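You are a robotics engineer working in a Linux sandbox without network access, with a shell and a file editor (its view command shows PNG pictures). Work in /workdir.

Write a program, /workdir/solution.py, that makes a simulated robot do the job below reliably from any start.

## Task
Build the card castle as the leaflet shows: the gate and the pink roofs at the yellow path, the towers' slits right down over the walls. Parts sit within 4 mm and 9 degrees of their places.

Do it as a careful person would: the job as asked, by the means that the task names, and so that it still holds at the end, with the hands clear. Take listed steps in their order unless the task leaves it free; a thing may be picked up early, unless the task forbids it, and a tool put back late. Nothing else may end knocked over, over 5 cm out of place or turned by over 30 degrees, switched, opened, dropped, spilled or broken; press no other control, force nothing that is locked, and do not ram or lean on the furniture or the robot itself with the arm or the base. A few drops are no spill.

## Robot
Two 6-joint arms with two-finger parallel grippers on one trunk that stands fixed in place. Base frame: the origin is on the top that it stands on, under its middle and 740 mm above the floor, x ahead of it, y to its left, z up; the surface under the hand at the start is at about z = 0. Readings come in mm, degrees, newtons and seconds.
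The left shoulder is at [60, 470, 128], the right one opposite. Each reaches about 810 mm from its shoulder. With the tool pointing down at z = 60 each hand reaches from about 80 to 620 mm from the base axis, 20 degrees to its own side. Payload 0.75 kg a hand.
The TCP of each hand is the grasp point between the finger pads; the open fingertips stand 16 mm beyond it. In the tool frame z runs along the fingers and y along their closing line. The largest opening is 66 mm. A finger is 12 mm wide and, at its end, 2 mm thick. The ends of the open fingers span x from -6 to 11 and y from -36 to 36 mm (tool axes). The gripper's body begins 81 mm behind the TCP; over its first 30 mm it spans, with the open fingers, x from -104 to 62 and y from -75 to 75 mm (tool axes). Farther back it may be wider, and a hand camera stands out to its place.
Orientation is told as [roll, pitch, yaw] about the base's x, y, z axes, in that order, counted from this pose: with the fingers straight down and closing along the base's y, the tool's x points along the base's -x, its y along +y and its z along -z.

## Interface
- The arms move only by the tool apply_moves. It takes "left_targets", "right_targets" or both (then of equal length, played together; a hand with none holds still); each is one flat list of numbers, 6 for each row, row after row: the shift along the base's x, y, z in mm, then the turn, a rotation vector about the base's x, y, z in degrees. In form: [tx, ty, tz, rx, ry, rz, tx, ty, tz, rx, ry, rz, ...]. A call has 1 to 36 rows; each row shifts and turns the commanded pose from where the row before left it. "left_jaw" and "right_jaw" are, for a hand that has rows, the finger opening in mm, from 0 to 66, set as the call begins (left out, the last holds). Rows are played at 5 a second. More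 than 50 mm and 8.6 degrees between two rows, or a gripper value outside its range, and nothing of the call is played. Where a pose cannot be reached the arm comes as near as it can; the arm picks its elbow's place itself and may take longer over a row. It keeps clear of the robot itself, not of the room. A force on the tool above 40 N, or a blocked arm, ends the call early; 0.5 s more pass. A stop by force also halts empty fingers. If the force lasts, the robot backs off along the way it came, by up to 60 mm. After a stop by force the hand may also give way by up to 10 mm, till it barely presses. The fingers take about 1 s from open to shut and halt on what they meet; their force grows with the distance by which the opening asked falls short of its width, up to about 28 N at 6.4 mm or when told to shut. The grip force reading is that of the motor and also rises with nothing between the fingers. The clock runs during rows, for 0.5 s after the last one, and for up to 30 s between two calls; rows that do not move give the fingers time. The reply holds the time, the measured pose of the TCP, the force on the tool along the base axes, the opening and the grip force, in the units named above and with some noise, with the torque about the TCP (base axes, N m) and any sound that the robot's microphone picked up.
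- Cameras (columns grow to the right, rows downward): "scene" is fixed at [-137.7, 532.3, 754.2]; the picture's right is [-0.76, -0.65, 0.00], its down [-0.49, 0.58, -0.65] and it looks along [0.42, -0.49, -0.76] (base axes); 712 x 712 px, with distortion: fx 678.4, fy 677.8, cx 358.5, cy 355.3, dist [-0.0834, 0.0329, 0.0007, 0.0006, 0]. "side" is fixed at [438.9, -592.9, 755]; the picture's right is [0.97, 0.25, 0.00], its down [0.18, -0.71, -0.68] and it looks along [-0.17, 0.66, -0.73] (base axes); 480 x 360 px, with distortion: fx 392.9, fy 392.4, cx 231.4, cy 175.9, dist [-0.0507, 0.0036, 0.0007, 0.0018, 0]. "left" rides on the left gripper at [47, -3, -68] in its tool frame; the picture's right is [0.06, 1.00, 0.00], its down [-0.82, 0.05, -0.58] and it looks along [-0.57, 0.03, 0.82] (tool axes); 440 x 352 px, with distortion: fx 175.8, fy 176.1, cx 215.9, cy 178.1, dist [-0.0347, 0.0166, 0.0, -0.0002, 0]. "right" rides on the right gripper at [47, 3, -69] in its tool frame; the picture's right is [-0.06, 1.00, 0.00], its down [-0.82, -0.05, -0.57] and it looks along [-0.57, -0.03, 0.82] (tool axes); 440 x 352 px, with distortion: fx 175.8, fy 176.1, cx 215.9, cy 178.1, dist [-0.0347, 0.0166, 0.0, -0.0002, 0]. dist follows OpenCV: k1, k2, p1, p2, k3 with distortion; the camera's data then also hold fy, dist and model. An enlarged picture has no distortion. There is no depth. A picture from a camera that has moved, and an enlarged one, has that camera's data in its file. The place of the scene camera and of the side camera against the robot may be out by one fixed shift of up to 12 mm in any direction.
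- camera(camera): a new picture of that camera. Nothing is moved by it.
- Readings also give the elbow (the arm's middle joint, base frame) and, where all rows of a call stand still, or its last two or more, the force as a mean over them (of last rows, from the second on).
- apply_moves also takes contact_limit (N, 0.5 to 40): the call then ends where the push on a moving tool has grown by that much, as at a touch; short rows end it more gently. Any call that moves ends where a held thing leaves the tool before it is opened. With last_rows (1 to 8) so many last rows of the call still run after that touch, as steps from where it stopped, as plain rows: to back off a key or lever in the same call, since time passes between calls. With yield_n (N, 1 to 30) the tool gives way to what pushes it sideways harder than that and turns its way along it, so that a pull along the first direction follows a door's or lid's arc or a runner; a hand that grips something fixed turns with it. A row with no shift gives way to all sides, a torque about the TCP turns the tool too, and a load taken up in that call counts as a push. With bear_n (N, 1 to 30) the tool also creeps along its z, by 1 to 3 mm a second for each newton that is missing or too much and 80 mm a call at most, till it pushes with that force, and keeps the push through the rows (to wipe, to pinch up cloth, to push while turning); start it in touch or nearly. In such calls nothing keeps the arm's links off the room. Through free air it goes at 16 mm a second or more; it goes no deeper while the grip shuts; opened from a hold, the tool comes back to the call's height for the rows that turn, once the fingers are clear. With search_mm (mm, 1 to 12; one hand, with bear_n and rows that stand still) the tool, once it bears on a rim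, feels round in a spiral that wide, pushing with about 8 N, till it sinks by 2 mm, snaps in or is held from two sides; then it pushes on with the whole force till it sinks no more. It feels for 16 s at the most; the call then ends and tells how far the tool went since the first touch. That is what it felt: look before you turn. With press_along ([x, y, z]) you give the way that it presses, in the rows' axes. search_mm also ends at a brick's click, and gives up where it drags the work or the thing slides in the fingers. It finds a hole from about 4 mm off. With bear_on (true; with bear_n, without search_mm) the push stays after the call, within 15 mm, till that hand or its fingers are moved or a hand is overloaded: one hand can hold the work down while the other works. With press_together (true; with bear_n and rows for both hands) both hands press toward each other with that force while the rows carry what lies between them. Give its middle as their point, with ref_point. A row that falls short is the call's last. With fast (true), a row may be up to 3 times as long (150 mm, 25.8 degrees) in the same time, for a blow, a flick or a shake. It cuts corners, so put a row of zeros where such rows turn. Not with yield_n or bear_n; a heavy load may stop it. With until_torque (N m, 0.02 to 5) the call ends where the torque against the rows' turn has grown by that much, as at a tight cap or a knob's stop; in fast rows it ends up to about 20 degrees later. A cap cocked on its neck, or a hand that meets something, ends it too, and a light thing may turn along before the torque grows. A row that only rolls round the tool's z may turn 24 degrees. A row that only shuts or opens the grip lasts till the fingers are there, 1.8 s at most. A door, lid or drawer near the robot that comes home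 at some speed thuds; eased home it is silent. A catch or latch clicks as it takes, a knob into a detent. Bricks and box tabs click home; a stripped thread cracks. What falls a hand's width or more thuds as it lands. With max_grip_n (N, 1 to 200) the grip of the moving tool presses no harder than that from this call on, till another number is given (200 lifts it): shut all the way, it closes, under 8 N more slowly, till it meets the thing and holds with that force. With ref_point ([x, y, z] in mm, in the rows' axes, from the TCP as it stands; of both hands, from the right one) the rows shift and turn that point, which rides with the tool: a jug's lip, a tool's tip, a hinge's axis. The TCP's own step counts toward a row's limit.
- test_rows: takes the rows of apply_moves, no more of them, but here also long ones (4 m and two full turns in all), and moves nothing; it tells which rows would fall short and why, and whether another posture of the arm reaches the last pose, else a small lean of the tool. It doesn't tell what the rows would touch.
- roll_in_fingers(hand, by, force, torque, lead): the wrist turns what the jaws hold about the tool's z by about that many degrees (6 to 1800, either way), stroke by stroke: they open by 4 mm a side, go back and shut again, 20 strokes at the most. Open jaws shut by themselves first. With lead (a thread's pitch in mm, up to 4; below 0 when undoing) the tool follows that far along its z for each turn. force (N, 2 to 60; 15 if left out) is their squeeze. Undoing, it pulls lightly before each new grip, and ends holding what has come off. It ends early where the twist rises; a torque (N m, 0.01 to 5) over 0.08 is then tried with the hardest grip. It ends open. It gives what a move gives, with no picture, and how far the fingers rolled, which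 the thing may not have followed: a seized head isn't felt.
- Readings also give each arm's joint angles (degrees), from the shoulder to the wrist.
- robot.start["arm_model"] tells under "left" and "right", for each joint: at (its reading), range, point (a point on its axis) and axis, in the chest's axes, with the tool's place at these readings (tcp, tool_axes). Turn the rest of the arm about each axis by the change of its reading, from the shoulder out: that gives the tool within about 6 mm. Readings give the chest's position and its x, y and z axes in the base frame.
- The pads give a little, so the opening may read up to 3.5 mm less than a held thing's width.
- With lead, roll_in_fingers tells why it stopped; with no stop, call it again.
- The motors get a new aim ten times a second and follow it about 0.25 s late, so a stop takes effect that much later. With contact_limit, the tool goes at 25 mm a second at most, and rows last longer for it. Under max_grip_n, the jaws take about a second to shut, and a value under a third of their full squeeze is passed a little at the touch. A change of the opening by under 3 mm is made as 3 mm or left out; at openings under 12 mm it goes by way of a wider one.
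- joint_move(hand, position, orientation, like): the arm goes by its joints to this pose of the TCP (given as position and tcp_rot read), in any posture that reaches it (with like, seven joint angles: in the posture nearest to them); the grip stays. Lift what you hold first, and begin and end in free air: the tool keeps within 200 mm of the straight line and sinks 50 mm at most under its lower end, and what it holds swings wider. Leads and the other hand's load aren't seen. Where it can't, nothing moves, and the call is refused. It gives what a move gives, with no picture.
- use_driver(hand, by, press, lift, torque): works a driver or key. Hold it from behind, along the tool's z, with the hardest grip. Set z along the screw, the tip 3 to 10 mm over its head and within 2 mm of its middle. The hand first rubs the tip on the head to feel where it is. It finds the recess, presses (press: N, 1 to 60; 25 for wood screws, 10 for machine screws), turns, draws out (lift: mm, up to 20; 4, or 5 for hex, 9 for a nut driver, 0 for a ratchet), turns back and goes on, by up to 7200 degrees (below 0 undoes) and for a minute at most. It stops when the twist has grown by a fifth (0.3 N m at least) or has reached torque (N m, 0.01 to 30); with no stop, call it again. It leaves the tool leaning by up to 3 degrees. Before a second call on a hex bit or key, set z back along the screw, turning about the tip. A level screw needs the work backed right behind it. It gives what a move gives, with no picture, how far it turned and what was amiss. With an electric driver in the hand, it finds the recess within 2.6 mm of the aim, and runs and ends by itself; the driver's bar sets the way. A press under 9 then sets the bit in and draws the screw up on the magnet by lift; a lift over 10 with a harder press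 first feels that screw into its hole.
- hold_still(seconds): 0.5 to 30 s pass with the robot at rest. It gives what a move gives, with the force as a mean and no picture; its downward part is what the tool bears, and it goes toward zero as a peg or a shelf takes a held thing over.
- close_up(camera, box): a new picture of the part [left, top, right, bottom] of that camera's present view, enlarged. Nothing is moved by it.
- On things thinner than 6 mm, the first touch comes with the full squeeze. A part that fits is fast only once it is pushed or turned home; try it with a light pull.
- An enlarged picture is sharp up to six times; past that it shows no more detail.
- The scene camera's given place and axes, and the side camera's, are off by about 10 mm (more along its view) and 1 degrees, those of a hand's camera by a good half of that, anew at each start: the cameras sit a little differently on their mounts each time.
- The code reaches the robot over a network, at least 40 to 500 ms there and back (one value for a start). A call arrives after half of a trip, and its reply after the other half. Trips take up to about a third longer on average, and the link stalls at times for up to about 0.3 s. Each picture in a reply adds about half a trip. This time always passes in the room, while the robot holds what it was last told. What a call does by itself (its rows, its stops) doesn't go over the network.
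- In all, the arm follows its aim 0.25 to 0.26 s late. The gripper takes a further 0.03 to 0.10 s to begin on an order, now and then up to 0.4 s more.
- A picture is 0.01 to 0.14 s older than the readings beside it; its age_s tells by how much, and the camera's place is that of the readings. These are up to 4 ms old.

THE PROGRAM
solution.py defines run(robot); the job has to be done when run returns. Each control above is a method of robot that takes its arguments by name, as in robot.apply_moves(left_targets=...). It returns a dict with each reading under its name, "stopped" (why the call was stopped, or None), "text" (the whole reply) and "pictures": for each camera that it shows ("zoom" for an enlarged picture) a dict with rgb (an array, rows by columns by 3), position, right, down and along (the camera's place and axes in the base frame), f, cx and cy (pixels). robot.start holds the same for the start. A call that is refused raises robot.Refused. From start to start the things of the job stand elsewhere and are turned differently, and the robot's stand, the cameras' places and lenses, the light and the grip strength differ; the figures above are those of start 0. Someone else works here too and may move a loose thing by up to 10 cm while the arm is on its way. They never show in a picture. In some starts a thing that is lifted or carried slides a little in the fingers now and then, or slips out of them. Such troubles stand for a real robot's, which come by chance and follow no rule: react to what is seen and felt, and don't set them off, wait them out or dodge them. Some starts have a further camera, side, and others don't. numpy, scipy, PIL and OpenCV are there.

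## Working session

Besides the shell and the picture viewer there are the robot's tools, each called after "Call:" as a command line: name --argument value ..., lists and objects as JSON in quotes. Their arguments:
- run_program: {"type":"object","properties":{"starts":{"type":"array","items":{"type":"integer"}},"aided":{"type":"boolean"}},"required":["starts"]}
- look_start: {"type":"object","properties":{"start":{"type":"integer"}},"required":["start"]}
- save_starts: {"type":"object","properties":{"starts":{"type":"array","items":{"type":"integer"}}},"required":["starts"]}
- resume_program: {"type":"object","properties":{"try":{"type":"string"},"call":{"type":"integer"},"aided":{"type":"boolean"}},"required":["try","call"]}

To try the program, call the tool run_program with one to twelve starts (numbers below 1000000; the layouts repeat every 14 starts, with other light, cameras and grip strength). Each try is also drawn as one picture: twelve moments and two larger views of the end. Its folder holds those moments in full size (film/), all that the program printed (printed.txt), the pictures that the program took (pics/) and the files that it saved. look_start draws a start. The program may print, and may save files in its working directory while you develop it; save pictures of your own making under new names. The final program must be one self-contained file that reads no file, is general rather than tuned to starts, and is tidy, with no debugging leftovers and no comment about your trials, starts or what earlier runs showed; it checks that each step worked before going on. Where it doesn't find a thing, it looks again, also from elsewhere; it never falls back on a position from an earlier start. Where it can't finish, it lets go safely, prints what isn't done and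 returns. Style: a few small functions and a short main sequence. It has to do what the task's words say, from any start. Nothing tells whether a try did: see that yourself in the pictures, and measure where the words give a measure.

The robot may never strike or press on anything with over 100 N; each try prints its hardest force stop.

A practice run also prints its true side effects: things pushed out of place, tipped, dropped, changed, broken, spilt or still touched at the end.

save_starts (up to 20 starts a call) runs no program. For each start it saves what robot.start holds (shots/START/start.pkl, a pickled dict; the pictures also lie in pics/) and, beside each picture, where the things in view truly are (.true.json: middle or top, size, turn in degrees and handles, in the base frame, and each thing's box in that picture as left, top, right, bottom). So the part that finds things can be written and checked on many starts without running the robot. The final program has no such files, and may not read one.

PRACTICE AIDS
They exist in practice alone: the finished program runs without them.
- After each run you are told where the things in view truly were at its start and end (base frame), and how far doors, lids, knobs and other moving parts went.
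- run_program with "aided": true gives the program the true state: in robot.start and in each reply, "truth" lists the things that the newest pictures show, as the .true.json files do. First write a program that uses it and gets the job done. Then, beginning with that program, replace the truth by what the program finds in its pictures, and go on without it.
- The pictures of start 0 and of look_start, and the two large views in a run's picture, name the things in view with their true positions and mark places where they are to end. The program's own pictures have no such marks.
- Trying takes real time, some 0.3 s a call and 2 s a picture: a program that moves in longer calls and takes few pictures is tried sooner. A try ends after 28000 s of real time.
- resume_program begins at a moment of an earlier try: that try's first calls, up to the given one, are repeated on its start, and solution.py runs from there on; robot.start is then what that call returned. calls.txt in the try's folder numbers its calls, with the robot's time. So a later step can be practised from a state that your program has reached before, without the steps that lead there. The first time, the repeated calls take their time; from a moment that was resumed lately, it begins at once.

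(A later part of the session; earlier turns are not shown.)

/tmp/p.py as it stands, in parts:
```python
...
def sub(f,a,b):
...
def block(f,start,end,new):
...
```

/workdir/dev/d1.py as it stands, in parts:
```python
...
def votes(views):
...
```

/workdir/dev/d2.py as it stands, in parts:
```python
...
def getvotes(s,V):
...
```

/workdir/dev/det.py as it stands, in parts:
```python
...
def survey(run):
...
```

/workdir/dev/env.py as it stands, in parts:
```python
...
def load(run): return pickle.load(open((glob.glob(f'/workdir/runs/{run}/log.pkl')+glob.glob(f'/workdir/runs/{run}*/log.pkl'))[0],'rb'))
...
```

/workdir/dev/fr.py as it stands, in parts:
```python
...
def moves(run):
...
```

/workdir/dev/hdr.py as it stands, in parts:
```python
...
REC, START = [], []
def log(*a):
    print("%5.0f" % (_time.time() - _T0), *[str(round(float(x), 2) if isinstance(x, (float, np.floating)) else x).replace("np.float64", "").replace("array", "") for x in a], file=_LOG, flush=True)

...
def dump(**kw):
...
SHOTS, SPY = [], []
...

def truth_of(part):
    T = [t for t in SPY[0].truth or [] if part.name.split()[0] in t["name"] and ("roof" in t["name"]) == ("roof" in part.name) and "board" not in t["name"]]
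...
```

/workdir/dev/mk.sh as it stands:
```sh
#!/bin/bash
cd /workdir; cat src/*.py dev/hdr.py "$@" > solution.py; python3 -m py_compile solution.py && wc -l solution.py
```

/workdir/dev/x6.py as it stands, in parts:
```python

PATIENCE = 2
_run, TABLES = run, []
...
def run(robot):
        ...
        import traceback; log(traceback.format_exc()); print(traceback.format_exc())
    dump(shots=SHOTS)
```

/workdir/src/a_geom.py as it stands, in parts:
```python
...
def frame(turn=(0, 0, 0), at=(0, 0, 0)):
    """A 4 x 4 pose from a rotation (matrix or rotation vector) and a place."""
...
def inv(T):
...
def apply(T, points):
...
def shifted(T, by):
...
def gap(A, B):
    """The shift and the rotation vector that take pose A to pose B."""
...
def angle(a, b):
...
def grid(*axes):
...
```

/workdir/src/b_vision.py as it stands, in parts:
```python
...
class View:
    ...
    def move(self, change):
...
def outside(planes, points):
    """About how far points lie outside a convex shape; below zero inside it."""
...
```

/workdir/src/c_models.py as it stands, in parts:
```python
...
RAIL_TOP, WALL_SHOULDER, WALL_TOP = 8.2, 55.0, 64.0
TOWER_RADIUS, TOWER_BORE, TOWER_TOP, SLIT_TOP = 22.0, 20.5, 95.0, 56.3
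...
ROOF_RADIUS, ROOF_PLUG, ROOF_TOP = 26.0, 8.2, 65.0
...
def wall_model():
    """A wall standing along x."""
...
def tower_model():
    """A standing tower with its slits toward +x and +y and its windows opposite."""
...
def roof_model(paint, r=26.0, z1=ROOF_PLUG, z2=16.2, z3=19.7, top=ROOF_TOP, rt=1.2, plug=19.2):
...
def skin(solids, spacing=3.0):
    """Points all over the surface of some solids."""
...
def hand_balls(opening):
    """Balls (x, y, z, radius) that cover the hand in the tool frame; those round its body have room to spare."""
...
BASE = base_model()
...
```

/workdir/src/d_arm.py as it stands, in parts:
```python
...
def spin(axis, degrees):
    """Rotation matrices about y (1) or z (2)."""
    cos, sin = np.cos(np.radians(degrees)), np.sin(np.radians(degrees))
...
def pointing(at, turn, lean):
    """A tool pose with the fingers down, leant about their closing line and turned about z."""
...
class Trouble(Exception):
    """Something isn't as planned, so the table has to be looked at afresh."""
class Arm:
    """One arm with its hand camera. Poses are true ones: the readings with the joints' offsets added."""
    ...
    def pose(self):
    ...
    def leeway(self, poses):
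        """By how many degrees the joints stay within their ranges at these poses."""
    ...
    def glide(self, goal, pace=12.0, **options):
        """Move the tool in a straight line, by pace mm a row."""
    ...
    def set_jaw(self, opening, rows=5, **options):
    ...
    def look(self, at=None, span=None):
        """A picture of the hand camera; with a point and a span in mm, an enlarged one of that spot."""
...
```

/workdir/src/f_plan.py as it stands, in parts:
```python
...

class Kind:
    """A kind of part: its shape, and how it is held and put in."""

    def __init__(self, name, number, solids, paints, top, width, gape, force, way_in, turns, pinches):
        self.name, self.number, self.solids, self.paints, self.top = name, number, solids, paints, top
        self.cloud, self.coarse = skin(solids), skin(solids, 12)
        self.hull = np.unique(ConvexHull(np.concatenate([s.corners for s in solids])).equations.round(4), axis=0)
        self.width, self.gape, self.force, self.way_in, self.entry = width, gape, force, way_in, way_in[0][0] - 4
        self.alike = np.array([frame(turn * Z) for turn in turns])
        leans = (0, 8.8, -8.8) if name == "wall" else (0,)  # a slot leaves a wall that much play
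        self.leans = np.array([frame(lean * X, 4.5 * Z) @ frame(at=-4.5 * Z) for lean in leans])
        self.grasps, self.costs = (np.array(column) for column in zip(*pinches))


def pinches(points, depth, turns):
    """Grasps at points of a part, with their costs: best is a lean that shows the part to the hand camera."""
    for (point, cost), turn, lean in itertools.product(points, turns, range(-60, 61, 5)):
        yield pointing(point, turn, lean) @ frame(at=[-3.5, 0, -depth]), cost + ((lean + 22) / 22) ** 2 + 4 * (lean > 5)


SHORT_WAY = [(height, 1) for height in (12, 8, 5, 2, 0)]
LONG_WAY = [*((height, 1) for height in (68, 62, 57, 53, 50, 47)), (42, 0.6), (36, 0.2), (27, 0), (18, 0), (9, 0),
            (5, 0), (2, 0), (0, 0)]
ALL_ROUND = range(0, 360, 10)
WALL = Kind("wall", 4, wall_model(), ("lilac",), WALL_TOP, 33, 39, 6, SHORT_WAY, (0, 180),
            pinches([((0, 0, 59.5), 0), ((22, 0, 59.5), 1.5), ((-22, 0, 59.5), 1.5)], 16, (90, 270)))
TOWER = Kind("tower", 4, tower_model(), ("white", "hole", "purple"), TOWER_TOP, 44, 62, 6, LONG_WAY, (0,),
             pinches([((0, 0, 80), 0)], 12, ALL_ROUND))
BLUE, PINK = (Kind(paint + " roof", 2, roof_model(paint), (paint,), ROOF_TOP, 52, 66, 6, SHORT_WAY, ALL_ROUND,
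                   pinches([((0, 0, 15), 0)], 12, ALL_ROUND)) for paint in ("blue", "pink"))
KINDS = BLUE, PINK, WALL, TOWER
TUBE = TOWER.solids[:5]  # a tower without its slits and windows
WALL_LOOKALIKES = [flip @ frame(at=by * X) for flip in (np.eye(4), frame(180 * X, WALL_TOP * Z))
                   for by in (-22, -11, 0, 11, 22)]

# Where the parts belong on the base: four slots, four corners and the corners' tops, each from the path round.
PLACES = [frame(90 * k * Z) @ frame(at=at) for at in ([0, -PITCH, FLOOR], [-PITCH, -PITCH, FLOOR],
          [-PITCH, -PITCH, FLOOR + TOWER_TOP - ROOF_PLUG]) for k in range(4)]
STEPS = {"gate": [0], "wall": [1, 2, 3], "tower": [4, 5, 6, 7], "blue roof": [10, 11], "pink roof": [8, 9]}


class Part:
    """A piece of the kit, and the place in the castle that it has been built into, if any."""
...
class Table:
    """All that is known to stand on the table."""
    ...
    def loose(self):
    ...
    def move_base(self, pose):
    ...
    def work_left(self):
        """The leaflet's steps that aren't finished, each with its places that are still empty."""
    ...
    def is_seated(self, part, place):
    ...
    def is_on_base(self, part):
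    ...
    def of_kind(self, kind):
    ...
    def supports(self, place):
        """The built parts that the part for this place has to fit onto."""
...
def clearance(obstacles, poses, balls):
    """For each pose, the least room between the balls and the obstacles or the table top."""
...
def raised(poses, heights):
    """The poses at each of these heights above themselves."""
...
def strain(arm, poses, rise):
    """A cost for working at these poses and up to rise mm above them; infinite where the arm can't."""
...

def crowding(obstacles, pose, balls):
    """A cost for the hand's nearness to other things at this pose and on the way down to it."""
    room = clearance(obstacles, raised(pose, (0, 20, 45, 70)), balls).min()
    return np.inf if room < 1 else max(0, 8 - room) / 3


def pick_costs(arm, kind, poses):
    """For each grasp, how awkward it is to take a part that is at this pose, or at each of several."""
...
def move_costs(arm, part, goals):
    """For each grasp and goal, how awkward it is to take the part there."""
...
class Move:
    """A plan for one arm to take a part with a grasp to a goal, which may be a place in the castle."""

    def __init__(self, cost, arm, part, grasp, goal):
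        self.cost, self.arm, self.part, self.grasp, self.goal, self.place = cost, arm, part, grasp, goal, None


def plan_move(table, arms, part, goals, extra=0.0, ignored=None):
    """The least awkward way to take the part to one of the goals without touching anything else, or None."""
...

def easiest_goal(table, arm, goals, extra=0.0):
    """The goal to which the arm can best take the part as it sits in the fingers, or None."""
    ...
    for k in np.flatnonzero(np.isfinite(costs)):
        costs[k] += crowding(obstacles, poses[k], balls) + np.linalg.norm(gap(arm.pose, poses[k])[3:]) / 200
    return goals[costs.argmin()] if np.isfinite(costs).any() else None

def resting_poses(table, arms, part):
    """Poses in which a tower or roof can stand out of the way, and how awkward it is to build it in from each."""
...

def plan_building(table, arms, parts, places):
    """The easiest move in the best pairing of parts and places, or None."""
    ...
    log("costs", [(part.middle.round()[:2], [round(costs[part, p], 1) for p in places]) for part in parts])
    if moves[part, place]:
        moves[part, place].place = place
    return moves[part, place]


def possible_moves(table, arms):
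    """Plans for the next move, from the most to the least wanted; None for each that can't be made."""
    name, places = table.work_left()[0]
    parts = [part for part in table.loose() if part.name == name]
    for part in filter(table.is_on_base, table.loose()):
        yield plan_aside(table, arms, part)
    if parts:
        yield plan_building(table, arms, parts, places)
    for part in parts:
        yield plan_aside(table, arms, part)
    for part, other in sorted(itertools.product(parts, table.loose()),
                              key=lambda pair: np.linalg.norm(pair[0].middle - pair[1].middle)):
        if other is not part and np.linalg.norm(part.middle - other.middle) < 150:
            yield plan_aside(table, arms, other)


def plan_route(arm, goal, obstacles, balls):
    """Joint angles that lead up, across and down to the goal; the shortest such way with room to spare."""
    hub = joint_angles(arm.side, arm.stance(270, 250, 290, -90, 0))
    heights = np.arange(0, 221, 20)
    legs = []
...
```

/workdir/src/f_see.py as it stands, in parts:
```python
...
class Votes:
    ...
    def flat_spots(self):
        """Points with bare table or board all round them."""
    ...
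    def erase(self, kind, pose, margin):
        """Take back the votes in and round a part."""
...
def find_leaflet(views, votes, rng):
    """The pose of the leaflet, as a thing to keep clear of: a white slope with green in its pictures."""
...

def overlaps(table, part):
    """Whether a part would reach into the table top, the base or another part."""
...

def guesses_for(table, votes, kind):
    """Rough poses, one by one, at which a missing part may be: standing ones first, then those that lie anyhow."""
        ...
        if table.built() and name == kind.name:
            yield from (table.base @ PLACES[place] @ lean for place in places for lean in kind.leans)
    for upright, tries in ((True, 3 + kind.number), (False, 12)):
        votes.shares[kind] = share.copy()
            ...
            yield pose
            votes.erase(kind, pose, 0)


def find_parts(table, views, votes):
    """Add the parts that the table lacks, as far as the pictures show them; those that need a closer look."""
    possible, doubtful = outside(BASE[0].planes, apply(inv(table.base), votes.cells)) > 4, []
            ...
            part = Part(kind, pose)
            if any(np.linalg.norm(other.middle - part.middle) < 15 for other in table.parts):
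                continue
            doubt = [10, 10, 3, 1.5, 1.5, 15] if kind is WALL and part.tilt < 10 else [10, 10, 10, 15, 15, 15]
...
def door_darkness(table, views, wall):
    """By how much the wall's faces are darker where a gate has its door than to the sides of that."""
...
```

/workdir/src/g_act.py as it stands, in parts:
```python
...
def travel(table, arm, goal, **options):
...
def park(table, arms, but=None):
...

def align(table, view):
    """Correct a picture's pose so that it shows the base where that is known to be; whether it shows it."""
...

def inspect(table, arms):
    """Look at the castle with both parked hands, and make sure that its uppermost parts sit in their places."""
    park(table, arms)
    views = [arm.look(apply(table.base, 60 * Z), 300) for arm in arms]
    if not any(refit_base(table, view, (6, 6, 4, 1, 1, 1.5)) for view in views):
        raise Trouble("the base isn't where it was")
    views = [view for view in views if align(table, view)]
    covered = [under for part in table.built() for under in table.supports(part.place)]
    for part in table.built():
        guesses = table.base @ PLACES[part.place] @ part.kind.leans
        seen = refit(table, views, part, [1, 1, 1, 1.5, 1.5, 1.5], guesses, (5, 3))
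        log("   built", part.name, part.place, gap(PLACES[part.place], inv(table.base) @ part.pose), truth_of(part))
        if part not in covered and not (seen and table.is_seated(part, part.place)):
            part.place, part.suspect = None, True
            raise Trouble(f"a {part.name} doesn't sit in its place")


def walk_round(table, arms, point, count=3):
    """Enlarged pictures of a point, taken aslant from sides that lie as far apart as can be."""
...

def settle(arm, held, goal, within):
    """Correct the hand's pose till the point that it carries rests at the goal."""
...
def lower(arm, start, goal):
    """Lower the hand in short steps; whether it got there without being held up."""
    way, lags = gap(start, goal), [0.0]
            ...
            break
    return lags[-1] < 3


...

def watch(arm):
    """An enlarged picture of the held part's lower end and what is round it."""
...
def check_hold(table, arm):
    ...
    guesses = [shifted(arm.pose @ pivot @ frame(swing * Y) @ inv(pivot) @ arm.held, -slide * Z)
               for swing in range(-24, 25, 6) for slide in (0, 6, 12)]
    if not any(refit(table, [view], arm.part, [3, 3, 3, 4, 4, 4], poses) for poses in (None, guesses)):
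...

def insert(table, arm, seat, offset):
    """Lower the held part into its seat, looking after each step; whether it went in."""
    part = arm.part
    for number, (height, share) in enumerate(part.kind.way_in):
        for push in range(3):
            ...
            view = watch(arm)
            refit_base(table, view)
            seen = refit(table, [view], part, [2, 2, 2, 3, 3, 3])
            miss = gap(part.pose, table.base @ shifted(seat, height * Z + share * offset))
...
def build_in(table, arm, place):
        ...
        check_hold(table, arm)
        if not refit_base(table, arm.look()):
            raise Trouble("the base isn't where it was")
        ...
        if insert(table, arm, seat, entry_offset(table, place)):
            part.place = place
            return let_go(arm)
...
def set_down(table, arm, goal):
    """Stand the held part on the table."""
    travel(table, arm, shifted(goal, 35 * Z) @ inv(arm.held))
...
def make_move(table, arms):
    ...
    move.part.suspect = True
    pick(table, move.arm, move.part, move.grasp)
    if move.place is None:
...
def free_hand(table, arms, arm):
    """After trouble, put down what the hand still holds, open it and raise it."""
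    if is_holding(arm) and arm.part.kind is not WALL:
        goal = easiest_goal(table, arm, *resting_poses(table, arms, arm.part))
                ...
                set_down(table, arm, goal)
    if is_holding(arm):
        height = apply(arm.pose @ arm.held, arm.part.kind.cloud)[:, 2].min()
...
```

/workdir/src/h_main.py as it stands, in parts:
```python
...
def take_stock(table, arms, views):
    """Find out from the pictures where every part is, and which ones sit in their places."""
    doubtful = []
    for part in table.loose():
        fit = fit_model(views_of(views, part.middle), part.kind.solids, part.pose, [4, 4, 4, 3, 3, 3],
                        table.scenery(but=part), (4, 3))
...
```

View /tmp/a.png

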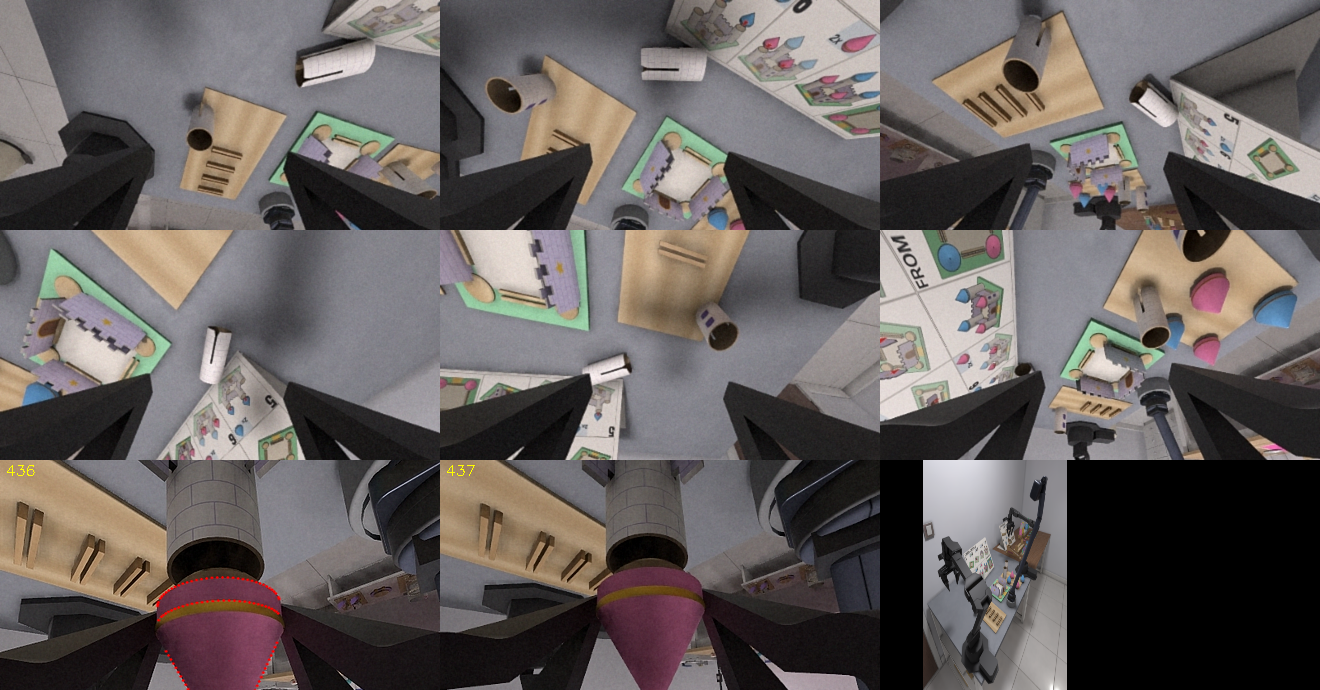

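```bash
cd /workdir; cat > /tmp/q.py <<'E'
exec(open('/tmp/p.py').read())
block('src/f_plan.py','class Kind','KINDS = ','''class Kind:
    """A kind of part: its shape, how it is held and put in, and the tilts at which it can be left on the table."""

    def __init__(self, name, number, solids, paints, top, width, gape, way_in, turns, rests, pinches):
        self.name, self.number, self.solids, self.paints, self.top = name, number, solids, paints, top
        self.cloud, self.coarse = skin(solids), skin(solids, 12)
        self.hull = np.unique(ConvexHull(np.concatenate([s.corners for s in solids])).equations.round(4), axis=0)
        self.width, self.gape, self.way_in, self.entry, self.rests = width, gape, way_in, way_in[0][0] - 4, rests
        self.alike = np.array([frame(turn * Z) for turn in turns])
        leans = (0, 8.8, -8.8) if name == "wall" else (0,)  # a slot leaves a wall that much play
        self.leans = np.array([frame(lean * X, 4.5 * Z) @ frame(at=-4.5 * Z) for lean in leans])
        self.grasps, self.costs, self.grazing = (np.array(column) for column in zip(*pinches))


def pinches(point, depth, turns, leans, cost=0.0, grazing=False):
    """Grasps at a point of a part, with their costs: best is a lean that shows the part to the hand camera."""
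    return [(pointing(point, turn, lean) @ frame(at=[-3.5, 0, -depth]),
             cost + min((lean + 22) / 22, 2.5) ** 2 + 4 * (lean > 5), grazing) for turn in turns for lean in leans]


def merlon_pinches():
    """Grasps across two merlons. In the grazing ones, for a fallen wall, the fingertips end at its far face."""
    grasps = []
    for x, turn in itertools.product((0, -22, 22), (90, 270)):
        grasps += pinches((x, 0, 59.5), 16, [turn], range(-45, 46, 5), 1.5 * (x != 0))
        for lean in [*range(-90, -30, 5), *range(35, 91, 5)]:
            cos, sin = np.cos(np.radians(lean)), abs(np.sin(np.radians(lean)))
            far = np.sign(lean * (turn - 180))
            point = x, far * (1.5 - 5 * cos), WALL_SHOULDER + 1.5 + sin * (3 / max(cos, 0.3) - 5)
            grasps += pinches(point, 16, [turn], [lean], 4 + 1.5 * (x != 0), True)
    return grasps


# The way in: heights above the seat, each with the share of the supports' offset that the part follows there.
SHORT_WAY = [(height, 1) for height in (12, 8, 5, 2, 0)]
LONG_WAY = [*((height, 1) for height in (68, 62, 57, 53, 50, 47)), (42, 0.6), (36, 0.2), (27, 0), (18, 0), (9, 0),
            (5, 0), (2, 0), (0, 0)]
ALL_ROUND = range(0, 360, 10)
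WALL = Kind("wall", 4, wall_model(), ("lilac",), WALL_TOP, 33, 39, SHORT_WAY, (0, 180), (-90, 90), merlon_pinches())
TOWER = Kind("tower", 4, tower_model(), ("white", "hole", "purple"), TOWER_TOP, 44, 62, LONG_WAY, (0,), (0, 0, 0, 90),
             pinches((0, 0, 80), 12, ALL_ROUND, range(-60, 61, 5))
             + pinches((0, 0, 65), 12, ALL_ROUND, (-90, -75, 75, 90)))
BLUE, PINK = (Kind(paint + " roof", 2, roof_model(paint), (paint,), ROOF_TOP, 52, 66, SHORT_WAY, ALL_ROUND,
                   (0, 0, 12, 24, 120), pinches((0, 0, 15), 12, ALL_ROUND, [*range(-75, 76, 5), -120, -105, -90, 90, 105, 120]))
              for paint in ("blue", "pink"))
''')
sub('src/f_plan.py','''def crowding(obstacles, pose, balls):
    """A cost for the hand's nearness to other things at this pose and on the way down to it."""
    room = clearance(obstacles, raised(pose, (0, 20, 45, 70)), balls).min()
''','''def crowding(obstacles, pose, balls, grazing=False):
    """A cost for the hand's nearness to other things at this pose and on the way down to it."""
    room = clearance(obstacles, raised(pose, (0, 20, 45, 70)), balls[balls[:, 2] < 5] if grazing else balls).min()
''')
sub('src/f_plan.py','''    def __init__(self, cost, arm, part, grasp, goal):
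        self.cost, self.arm, self.part, self.grasp, self.goal, self.place = cost, arm, part, grasp, goal, None
''','''    def __init__(self, cost, arm, part, number, goal):
        self.cost, self.arm, self.part, self.goal, self.place = cost, arm, part, goal, None
        self.grasp, self.grazing = part.kind.grasps[number], part.kind.grazing[number]
''')
block('src/f_plan.py','def plan_move','def easiest_goal','''def plan_move(table, arms, part, goals, extra=0.0):
    """The least awkward way to take the part to one of the goals without touching anything else, or None."""
    kind, obstacles, balls, known = part.kind, table.obstacles(part), hand_balls(part.kind.gape), {}

    def crowded(pose, number):
        key = ((pose @ kind.grasps[number]).round(2) + 0.0).tobytes()
        if key not in known:
            known[key] = crowding(obstacles, pose @ kind.grasps[number], balls, kind.grazing[number])
        return known[key]

    costs = np.concatenate([move_costs(arm, part, goals) + extra for arm in arms])
    best = Move(np.inf, None, part, 0, None)
    for row in np.argsort(costs.min(1)):
        if costs[row].min() >= best.cost - 0.3:
            break
        side, number = divmod(row, len(kind.grasps))
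        with_pick = costs[row] + crowded(part.pose, number)
        for column in np.argsort(with_pick)[:40]:
            if with_pick[column] >= best.cost - 0.1:
                break
            cost = with_pick[column] + crowded(goals[column], number)
            if cost < best.cost:
                best = Move(cost, arms[side], part, number, goals[column])
    return best if best.arm else None


''')
sub('src/f_plan.py','''crowding(obstacles, poses[k], balls) + np''','''crowding(obstacles, poses[k], balls, arm.part.kind is WALL) + np''')
block('src/f_plan.py','def resting_poses','def plan_building','''def resting_poses(table, arms, part, count=300):
    """Poses in which a part can be left out of the way, and how awkward it is to build it in from each."""
    kind, rng = part.kind, table.rng
    room = table.obstacles(part).query(table.spots + [[20 * Z], [70 * Z]])[0].min(0)
    chosen = rng.choice(np.flatnonzero(room >= min(70 if kind is WALL else 48, np.percentile(room, 80))), count)
    tilts, (turns, rolls) = rng.choice(kind.rests, count), rng.uniform(0, 360, (2, count))
    turned = spin(2, turns) @ spin(0, tilts) @ spin(2, rolls * (kind is not WALL))
    poses = np.array([frame(R, spot - R[:, 2] * [1, 1, 0] * kind.top / 2 - (kind.coarse @ R[2]).min() * Z)
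                      for R, spot in zip(turned, table.spots[chosen])])
    seats = np.concatenate([table.seats(kind, place)[::3 if len(kind.alike) > 2 else 1]
                            for place in dict(table.work_left())[part.name]])
    onward = [(pick_costs(arm, kind, poses) + strain(arm, seats[:, None] @ kind.grasps, kind.entry + 20).min(0)).min(1)
              for arm in arms]
    return poses, np.minimum(np.min(onward, axis=0), 20) + np.abs(tilts) / 8 + np.clip(85 - room[chosen], 0, None) / 10


def plan_aside(table, arms, part):
    return plan_move(table, arms, part, *resting_poses(table, arms, part))


''')
block('src/f_plan.py','def possible_moves','def plan_route','''def possible_moves(table, arms):
    """Plans for the next move, from the most to the least wanted; None for each that can't be made."""
    name, places = table.work_left()[0]
    parts = [part for part in table.loose() if part.name == name]
    for part in filter(table.is_on_base, table.loose()):
        if part in parts:
            yield plan_building(table, arms, [part], places)
        yield plan_aside(table, arms, part)
    if parts:
        yield plan_building(table, arms, parts, places)
    for part in parts:
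        if part.kind is not WALL or part.tilt > 12:
            yield plan_aside(table, arms, part)
    for part, other in sorted(itertools.product(parts, table.loose()),
                              key=lambda pair: np.linalg.norm(pair[0].middle - pair[1].middle)):
        if other is not part and other.kind is not WALL and np.linalg.norm(part.middle - other.middle) < 150:
            yield plan_aside(table, arms, other)


''')
sub('src/f_plan.py','''    if moves[part, place]:
        moves[part, place].place = place
    return moves[part, place]
''','''    if costs[part, place] < 30:
        moves[part, place].place = place
        return moves[part, place]
''')
sub('src/d_arm.py','about y (1) or z (2)','about x (0), y (1) or z (2)')
# ---- acting
sub('src/g_act.py','''def align(table, view):''','''def refit_castle(table, view, place):
    """Correct the castle's pose by the base or, at a roof's place, by the tower under it; whether that was seen."""
    if place < 8:
        return refit_base(table, view)
    tower, = table.supports(place)
    known = tower.pose
    seen = refit(table, [view], tower, [3, 3, 2, 0.3, 0.3, 1], reaches=(12, 6, 3))
    change, tower.pose = tower.pose @ inv(known), known
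    table.move_base(change @ table.base)
    return seen


def align(table, view):''')
block('src/g_act.py','def inspect','def walk_round','''def inspect(table, arms):
    """Look at the castle with both parked hands; whether its uppermost parts sit in their places."""
    park(table, arms)
    views = [arm.look(apply(table.base, 60 * Z), 300) for arm in arms]
    if not any(refit_base(table, view, (6, 6, 4, 1, 1, 1.5)) for view in views):
        return False
    views, built = [view for view in views if align(table, view)], table.built()
    for part in sorted(built, key=lambda part: -part.place):
        guesses = table.base @ PLACES[part.place] @ part.kind.leans
        seen = refit(table, views, part, [1, 1, 1, 1.5, 1.5, 1.5], guesses, (5, 3))
        log("   built", part.name, part.place, gap(PLACES[part.place], inv(table.base) @ part.pose), truth_of(part))
        covered = any(part in table.supports(other.place) for other in table.built())
        if not covered and not (seen and table.is_seated(part, part.place)):
            part.place, part.suspect = None, True
    return table.built() == built


''')
block('src/g_act.py','def pick','def watch','''def pick(table, move):
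    """Take the part and lift it."""
    arm, part, grasp = move.arm, move.part, move.grasp
    travel(table, arm, shifted(part.pose @ grasp, 55 * Z), jaw=part.kind.gape)
    guesses = [shifted(part.pose, by) for by in grid([0, -7, 7], [0, -7, 7], [0])]
    if not refit(table, [arm.look(part.middle, 140)], part, [5, 5, 3, 2, 2, 4], guesses):
        raise Trouble(f"a {part.name} isn't where it was")
    arm.glide(shifted(part.pose @ grasp, 12 * Z), 8)
    settle(arm, inv(grasp), shifted(part.pose, 12 * Z), 1.5)
    if not refit(table, [arm.look(part.middle, 140)], part, [5, 5, 3, 2, 2, 4]):
        raise Trouble(f"a {part.name} isn't where it was")
    settle(arm, inv(grasp), shifted(part.pose, 10 * Z), 1.5)
    if lower(arm, shifted(part.pose @ grasp, 10 * Z), shifted(part.pose @ grasp, -2 * move.grazing * Z)) > 3 + 3 * move.grazing:
        raise Trouble("the fingers met something")
    arm.set_jaw(0, rows=8, max_grip_n=GRIP)
    log("gripped", arm.opening, arm.grip, gap(arm.pose, part.pose @ grasp))
    arm.part, arm.held, part.place = part, inv(arm.pose) @ part.pose, None
    arm.glide(shifted(arm.pose, 18 * Z), 3)
    arm.glide(shifted(arm.pose, 30 * Z), 8)
    check_hold(table, arm)


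''')
sub('src/g_act.py','pick(table, move.arm, move.part, move.grasp)','pick(table, move)')
sub('src/g_act.py','''"""Lower the hand in short steps; whether it got there without being held up."""''','''"""Lower the hand in short steps till it is there or is held up; how far it then is above the goal."""''')
sub('src/g_act.py','''    return lags[-1] < 3
''','''    return -gap(arm.pose, goal)[2]
''')
sub('src/g_act.py','''def settle(''','''GRIP = 6  # newtons


def settle(''')
sub('src/g_act.py','for swing in range(-24, 25, 6) for slide in (0, 6, 12)]','for swing in range(-60, 61, 6) for slide in (0, 6, 12)]')
sub('src/g_act.py','def insert(table, arm, seat, offset):','def insert(table, arm, place, seat):')
sub('src/g_act.py','''    part = arm.part
    for number''','''    part, offset = arm.part, entry_offset(table, place)
    for number''')
sub('src/g_act.py','''            refit_base(table, view)
''','''            refit_castle(table, view, place)
''')
block('src/g_act.py','''        if not refit_base(table, arm.look()):''','''            part.place = place''','''        seen = [refit_castle(table, arm.look(), place)]
        view = arm.look(apply(table.base @ seat, kind.entry * Z), 110)
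        seen += [refit(table, [view], under, [1, 1, 1, 1, 1, 1], reaches=(8, 4, 3)) for under in table.supports(place)]
        if not any(seen):
            raise Trouble("the castle isn't where it was")
        log("offset", entry_offset(table, place))
        if insert(table, arm, place, seat):
''')
sub('src/g_act.py','''        inspect(table, arms)
    move''','''        if not inspect(table, arms):
            raise Trouble("not all that is built sits in its place")
    move''')
sub('src/g_act.py','''    if is_holding(arm) and arm.part.kind is not WALL:''','''    if is_holding(arm):''')
sub('src/g_act.py','''    """Stand the held part on the table."""''','''    """Leave the held part on the table."""''')
sub('src/h_main.py','''    park(table, arms)
    for arm in arms:
        arm.swing''','''    inspect(table, arms)
    for arm in arms:
        arm.swing''')
sub('src/h_main.py','''            inspect(table, arms)
            print''','''            if not inspect(table, arms):
                raise Trouble("not all that is built sits in its place")
            print''')
sub('src/h_main.py','''    doubtful = []
    for part in table.loose():
''','''    log("survey", snapshot(table, views))
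    doubtful = []
    for part in table.loose():
''')
sub('src/f_see.py','''            yield from (table.base @ PLACES[place] @ lean for place in places for lean in kind.leans)
''','''            yield from (table.base @ PLACES[place] @ lean for place in places for lean in kind.leans)
''')
sub('src/f_see.py','''            votes.erase(kind, pose, 0)
''','''            votes.erase(kind, pose, 0)
    for wall, side, tilt in itertools.product(table.of_kind(WALL) * (kind is WALL), (-1, 1), (15, 25, 38, 55)):
        if wall.tilt < 12:  # leaning against another wall
            yield wall.pose @ frame(side * tilt * X, side * (3 + 60 * np.sin(np.radians(tilt))) * Y)
''')
sub('src/f_see.py','''np.linalg.norm(other.middle - part.middle) < 15 for other in table.parts):
                continue''','''is_same(other, part) for other in table.parts):
                continue''')
block('src/f_see.py','def overlaps','def guesses_for','''def is_same(part, other):
    """Whether two parts of a kind are really one."""
    across = np.abs(apply(inv(part.pose) @ other.pose, other.kind.coarse)[:, 1]).mean()
    apart = np.linalg.norm(part.middle - other.middle)
    return part.kind is other.kind and (apart < 50 and across < 6 if part.kind is WALL else apart < 15)


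def overlaps(table, part):
    """Whether a part would reach into the table top, the base or another part."""
    points = apply(part.pose, part.kind.coarse)
    hulls = [(other.kind.hull, other.pose) for other in table.parts] + [(BASE[0].planes, table.base)]
    return (points[:, 2].min() < -7 or any(is_same(other, part) for other in table.parts)
            or any((outside(hull, apply(inv(pose), points)) < -5).mean() > 0.03 for hull, pose in hulls))


''')
sub('dev/hdr.py','def truth_of','''SURVEYS = []


def snapshot(table, views):
    SURVEYS.append(dict(base=table.base, leaflet=table.leaflet, spots=table.spots, call=len(REC), parts=[(p.kind.name, p.pose, p.gate, p.place, p.suspect) for p in table.parts],
                        clear={v.arm.side: v.arm.clear for v in views}, calib={v.arm.side: (v.arm.offsets, v.arm.mount, v.arm.cast) for v in views},
                        views=[dict(pic=v.picture, pose=v.pose, hand=v.hand[0][1], opening=66, cast=v.arm.cast.copy(), side=v.arm.side) for v in views],
                        truth=[t for _, _, r in REC[-45:] for t in r.get("truth") or []]))
    return len(SURVEYS) - 1


def truth_of''')
sub('dev/x6.py','dump(shots=SHOTS)','dump(shots=SHOTS, surveys=SURVEYS)')
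sub('dev/x6.py','PATIENCE = 2','PATIENCE = 3')
E
python3 /tmp/q.py; dev/mk.sh dev/x6.py; cat > dev/p1.py <<'E'
exec(open('/workdir/dev/d2.py').read().split("def one")[0])
class R:
    Refused=KeyError
    def __init__(s,n): s.start=pickle.load(open(f'/workdir/shots/{n}/start.pkl','rb'))
    def joint_move(s,**k): raise KeyError
def one(s):
    tb=Table(); _,V,tb.base,T=survey(f'017_start{s}'); arms=[Arm(R(0),n) for n in('left','right')]; clear(_,V)
    vo=getvotes(s,V); tb.leaflet=find_leaflet(V,vo,tb.rng)
    tb.parts=[Part({k.name:k for k in KINDS}[n],p) for n,p in pickle.load(open(f'/tmp/tb_{s}.pkl','rb'))]
    W=tb.of_kind(WALL); max(W,key=lambda w:door_darkness(tb,V,w)).gate=True
    spots=vo.flat_spots(); tb.spots=spots[~np.any([(np.abs(apply(inv(w.pose),spots)[:,:2])<[70,45]).all(1) for w in W],axis=0)]
    out=[]; t0=time.time()
    while tb.work_left() and len(out)<22:
        m=next(filter(None,possible_moves(tb,arms)),None)
        if m is None: out.append('NONE'); break
        lean=np.degrees(np.arctan2(m.grasp[2,0],-m.grasp[2,2]))
        out.append(f"{m.part.name[0]}{m.place if m.place is not None else '[t%.0f>%.0f,%.0f,t%.0f]'%(m.part.tilt,*m.goal[:2,3],angle(m.goal[:3,2],Z))}{m.arm.name[0]}{m.cost:.0f}/{lean:.0f}"+'G'*int(m.grazing)+'L'*int(m.part.tilt>30))
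        m.part.pose,m.part.place=m.goal,m.place
    return f"{s} {len(tb.spots)} "+' '.join(out)+f" {time.time()-t0:.0f}s"
if __name__=='__main__':
    with Pool(2) as P: print(*P.map(one,eval(sys.argv[1]),1),sep='\n')
E
OMP_NUM_THREADS=1 python3 dev/p1.py STARTS
```

```text
1692 solution.py
0 4921 g0r0/-20 w2r0/-20 w1r0/-20 w3r0/-20 t5r0/-20 t6r0/-20 t7l0/-20 NONE 2s
1 4316 t[t90>354,-438,t0]r6/-75L g0l0/-30 w3l0/-20 w2l0/-15 w1l1/-45 t6r0/-20 t7l0/-20 t4l0/-20 t5r4/-55L b10r0/-20 b11r0/-30 p9r0/-20 p8r0/-30 3s
2 4091 t[t75>336,432,t0]l9/-75L g0l0/-35 w3l0/-30 w2l1/-15 w1l3/-45 t7l0/-20 t5r0/-25 t4l0/-30 t6r5/-60L b10r0/-20 b11r0/-30 p9r0/-25 p8r1/-40 3s
4 5360 g0l0/-25 w3l0/-20 w2l0/-20 w1l0/-35 t6r0/-20 t4l0/-20 t7l0/-20 t5r0/-25 b11r0/-30 b10r1/-20 p9r0/-25 p8r1/-45 2s
5 4244 t[t89>265,-382,t90]r23/-90L g0l0/-30 w3l0/-25 w2l1/-5 w1l2/-35 t6l0/-20 t7l0/-20 t5r1/-45L t4r2/-45L b10r0/-20 b11r0/-35 p9r0/-25 p8r1/-40 5s
7 4348 g0r0/-20 w2r0/-30 w3r2/-20 w1r2/-30 t4r0/-20 t6l0/-30 t5r1/-40 NONE 2s
8 4987 g0l1/-35 w3l0/-20 w2l1/-5 w1l2/-40 t7l0/-20 t6r0/-20 t5r0/-25 t4l0/-25 b10r0/-20 b11r2/-55 p9r0/-25 p8r1/-40 1s
10 3799 t[t78>312,462,t0]l0/-30L g0l0/-30 w3l0/-20 w2l0/-10 w1l1/-45 t7l0/-20 t5r0/-20 t4l0/-20 t6l0/-25 b10r0/-20 b11r0/-30 p9r0/-20 p[t17>288,-387,t12]r6/-65 p8r0/-30 4s
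11 3900 g0l5/-25 w1l0/-20 w2l1/-35 w3l3/-45 t5l0/-20 t4r0/-20 t6l0/-25 t7r0/-25 b11r0/-25 p[t1>336,-402,t0]r1/-40 b10r12/35 p8r0/-20 p9r0/-20 6s
12 4033 t[t75>366,306,t0]l0/-25L g0l0/-35 w3l0/-25 w2l0/-20 w1l2/-40 t6l0/-20 t7l0/-20 t5r1/-40L t4l7/-40L b10r0/-20 b11r1/-40 p9r0/-30 p8r5/-50 2s
13 4638 g0l0/-30 w3l0/-20 w2l1/-5 w1l2/-45 t6r0/-20 t5r0/-20 t7l0/-20 t[t90>348,192,t0]l7/-75L t4l0/-25 b10r0/-20 b11r0/-35 p9r0/-20 p8r1/-35 3s
20 3904 g0l0/-30 w3l0/-20 w2l0/-10 w1l2/-35 t7l0/-20 t6r0/-20 t4l0/-25 t5r0/-30 b10r0/-20 b11r4/-40 p9r0/-30 p8r1/-45 1s
```

```bash
cd /workdir; cat > dev/p2.py <<'E'
exec(open('/workdir/dev/p1.py').read().split("def one(s):\n    tb=Table(); _")[0])
st=R(0).start; m=st['arm_model']['left']; print([(j['at'],j['range']) for j in (m['joints'] if 'joints' in m else m) if isinstance(j,dict)])
for s in (0,7,5):
    tb=Table(); _,V,tb.base,T=survey(f'017_start{s}'); arms=[Arm(R(0),n) for n in('left','right')]; clear(_,V)
    vo=getvotes(s,V); tb.leaflet=find_leaflet(V,vo,tb.rng)
    tb.parts=[Part({k.name:k for k in KINDS}[n],p) for n,p in pickle.load(open(f'/tmp/tb_{s}.pkl','rb'))]
    for p in tb.parts:
      if p.kind is TOWER and p.tilt>60:
        print(s,p.middle,p.pose[:3,2],tb.is_on_base(p)); ob=tb.obstacles(p); rows=[]
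        for a in arms:
          for z in (15,30,47,65,80):
            for turn in range(0,360,5):
              G=np.array([g[0] for g in pinches((0,0,z),12,[turn],range(-150,151,10))]); P=p.pose@G; lw=a.leeway(raised(P,(0,50))).min(0)
              for l,T,w in zip(range(-150,151,10),P,lw):
                if w>.5 and T[2,2]<-.3:
                  b=hand_balls(54); rows.append((round(abs(np.degrees(np.arcsin(T[2,1])))),a.name[0],z,l,round(w,1),round(clearance(ob,T[None],b)[0],1),round(clearance(ob,T[None],b[b[:,2]<5])[0],1)))
        rows=[r for r in rows if r[-1]>0]
        for z in (15,30,47,65,80): print('  ',sorted(r for r in rows if r[2]==z)[:4])
E
python3 dev/p2.py | sed 's/np.float64//g'
```

```text
[]
0 [ 14.27 195.2   22.98] [-0.98 -0.2   0.01] False
   [(10, 'l', 15, -120, (4.7), (0.4), (0.4)), (10, 'l', 15, 120, (5.9), (1.0), (1.0)), (15, 'l', 15, -120, (4.3), (7.9), (7.9)), (15, 'l', 15, 120, (5.4), (6.2), (6.2))]
   [(5, 'l', 30, -120, (2.0), (0.8), (0.8)), (5, 'l', 30, 120, (3.3), (1.7), (1.7)), (10, 'l', 30, -120, (1.8), (7.4), (7.4)), (10, 'l', 30, 120, (3.0), (8.3), (8.3))]
   [(10, 'l', 47, -130, (4.5), (3.7), (3.7)), (10, 'l', 47, 130, (5.5), (4.4), (4.4)), (15, 'l', 47, -130, (4.1), (7.8), (9.4)), (15, 'l', 47, 130, (5.2), (7.8), (10.2))]
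   [(0, 'l', 65, -140, (7.0), (1.7), (1.7)), (0, 'l', 65, -130, (1.3), (12.9), (12.9)), (0, 'l', 65, 130, (2.5), (13.6), (13.6)), (0, 'l', 65, 140, (8.0), (2.3), (2.3))]
   [(0, 'l', 80, -150, (8.4), (3.7), (3.7)), (0, 'l', 80, -140, (3.8), (14.9), (16.1)), (0, 'l', 80, 140, (4.8), (5.4), (5.4)), (5, 'l', 80, -150, (8.0), (3.7), (3.7))]
7 [-47.82 273.21  23.53] [-0.99  0.11  0.01] False
   []
   []
   []
   []
   []
5 [ 220.91 -366.44   23.64] [ 0.05 -1.    0.01] False
   [(1, 'r', 15, -150, (9.5), (3.4), (3.4)), (1, 'r', 15, -140, (11.8), (8.4), (8.4)), (1, 'r', 15, -130, (14.9), (11.9), (11.9)), (1, 'r', 15, -120, (19.0), (14.9), (14.9))]
   [(1, 'r', 30, -150, (9.5), (3.6), (3.6)), (1, 'r', 30, -140, (12.1), (7.9), (7.9)), (1, 'r', 30, -130, (15.5), (12.3), (12.3)), (1, 'r', 30, -120, (20.2), (15.4), (16.5))]
   [(1, 'r', 47, -150, (9.5), (3.7), (3.7)), (1, 'r', 47, -140, (12.4), (10.2), (10.2)), (1, 'r', 47, -130, (16.3), (15.2), (15.3)), (1, 'r', 47, -120, (21.5), (15.5), (21.0))]
   [(1, 'r', 65, -140, (12.8), (2.6), (2.6)), (1, 'r', 65, -130, (17.2), (10.2), (10.2)), (1, 'r', 65, -120, (19.7), (15.7), (22.6)), (1, 'r', 65, -110, (16.3), (16.2), (27.1))]
   [(1, 'r', 80, -130, (18.1), (13.0), (13.0)), (1, 'r', 80, -120, (17.6), (15.8), (25.1)), (1, 'r', 80, -110, (14.5), (16.3), (27.2)), (1, 'r', 80, -100, (11.6), (16.9), (29.0))]
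5 [321.34 -82.3   21.37] [0.98 0.18 0.01] True
   [(1, 'r', 15, -130, (0.8), (7.5), (9.6)), (1, 'r', 15, -120, (4.8), (8.8), (11.8)), (1, 'r', 15, -110, (8.9), (9.2), (14.0)), (1, 'r', 15, -100, (12.9), (9.4), (15.9))]
   [(1, 'r', 30, -130, (2.9), (12.4), (14.7)), (1, 'r', 30, -120, (6.7), (12.7), (17.7)), (1, 'r', 30, -110, (10.7), (13.2), (20.2)), (1, 'r', 30, -100, (14.5), (13.8), (22.8))]
   [(1, 'r', 47, -140, (1.6), (12.4), (16.2)), (1, 'r', 47, -130, (5.1), (12.6), (19.8)), (1, 'r', 47, -120, (8.8), (12.9), (22.1)), (1, 'r', 47, -110, (12.6), (13.4), (24.2))]
   [(1, 'r', 65, -150, (1.2), (1.4), (1.4)), (1, 'r', 65, -140, (4.1), (12.7), (17.5)), (1, 'r', 65, -130, (7.3), (12.8), (20.0)), (1, 'r', 65, -120, (10.9), (13.1), (22.4))]
   [(1, 'l', 80, -130, (0.9), (13.0), (20.2)), (1, 'l', 80, 130, (1.2), (13.0), (20.2)), (1, 'r', 80, -150, (3.3), (1.6), (1.6)), (1, 'r', 80, -140, (6.0), (12.8), (17.4))]
```

```bash
cd /workdir; ls; wc -l src/*.py; ls dev; ls runs | tail -30; cat dev/mk.sh; cat /tmp/p.py
```

```text
__pycache__
dev
mont.py
pics
runs
shots
show_true.py
solution.py
src
start0
   63 src/a_geom.py
  235 src/b_vision.py
  107 src/c_models.py
  173 src/d_arm.py
   97 src/e_calib.py
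  299 src/f_plan.py
  230 src/f_see.py
  281 src/g_act.py
  134 src/h_main.py
 1619 total
a1.py
a2.py
b1.py
b2.py
b3.py
c1.py
c2.py
c3.py
c4.py
cal.py
d1.py
d2.py
d3.py
d4.py
d5.py
det.py
e1.py
e2.py
e3.py
e4.py
e5.py
e6.py
env.py
f1.py
fc.py
fr.py
hdr.py
k.py
kin0.py
l1.py
lay.py
lg.sh
mk.sh
p1.py
p2.py
pf.py
plot.py
rect.py
s1.py
s2.py
shapes0.py
sheet.py
shots.py
st.py
sv.py
v1.py
x1.py
x2.py
x3.py
x4.py
x5.py
x6.py
009_start10
009_start12
009_start2
009_start4
010_start3
011_start3
012_start3
013_start3
014_start6
014_start9
015_start6
015_start9
016_start6
016_start9
017_start0
017_start1
017_start10
017_start11
017_start12
017_start13
017_start2
017_start20
017_start4
017_start5
017_start7
017_start8
018_start13
018_start6
019_start13
019_start6
#!/bin/bash
cd /workdir; cat src/*.py dev/hdr.py "$@" > solution.py; python3 -m py_compile solution.py && wc -l solution.py
import re
def sub(f,a,b):
    s=open(f).read(); assert s.count(a)==1,(f,a,s.count(a)); open(f,'w').write(s.replace(a,b))
def block(f,start,end,new):
    s=open(f).read(); i=s.index(start); j=s.index(end,i+1) if end else len(s); open(f,'w').write(s[:i]+new+s[j:])
```

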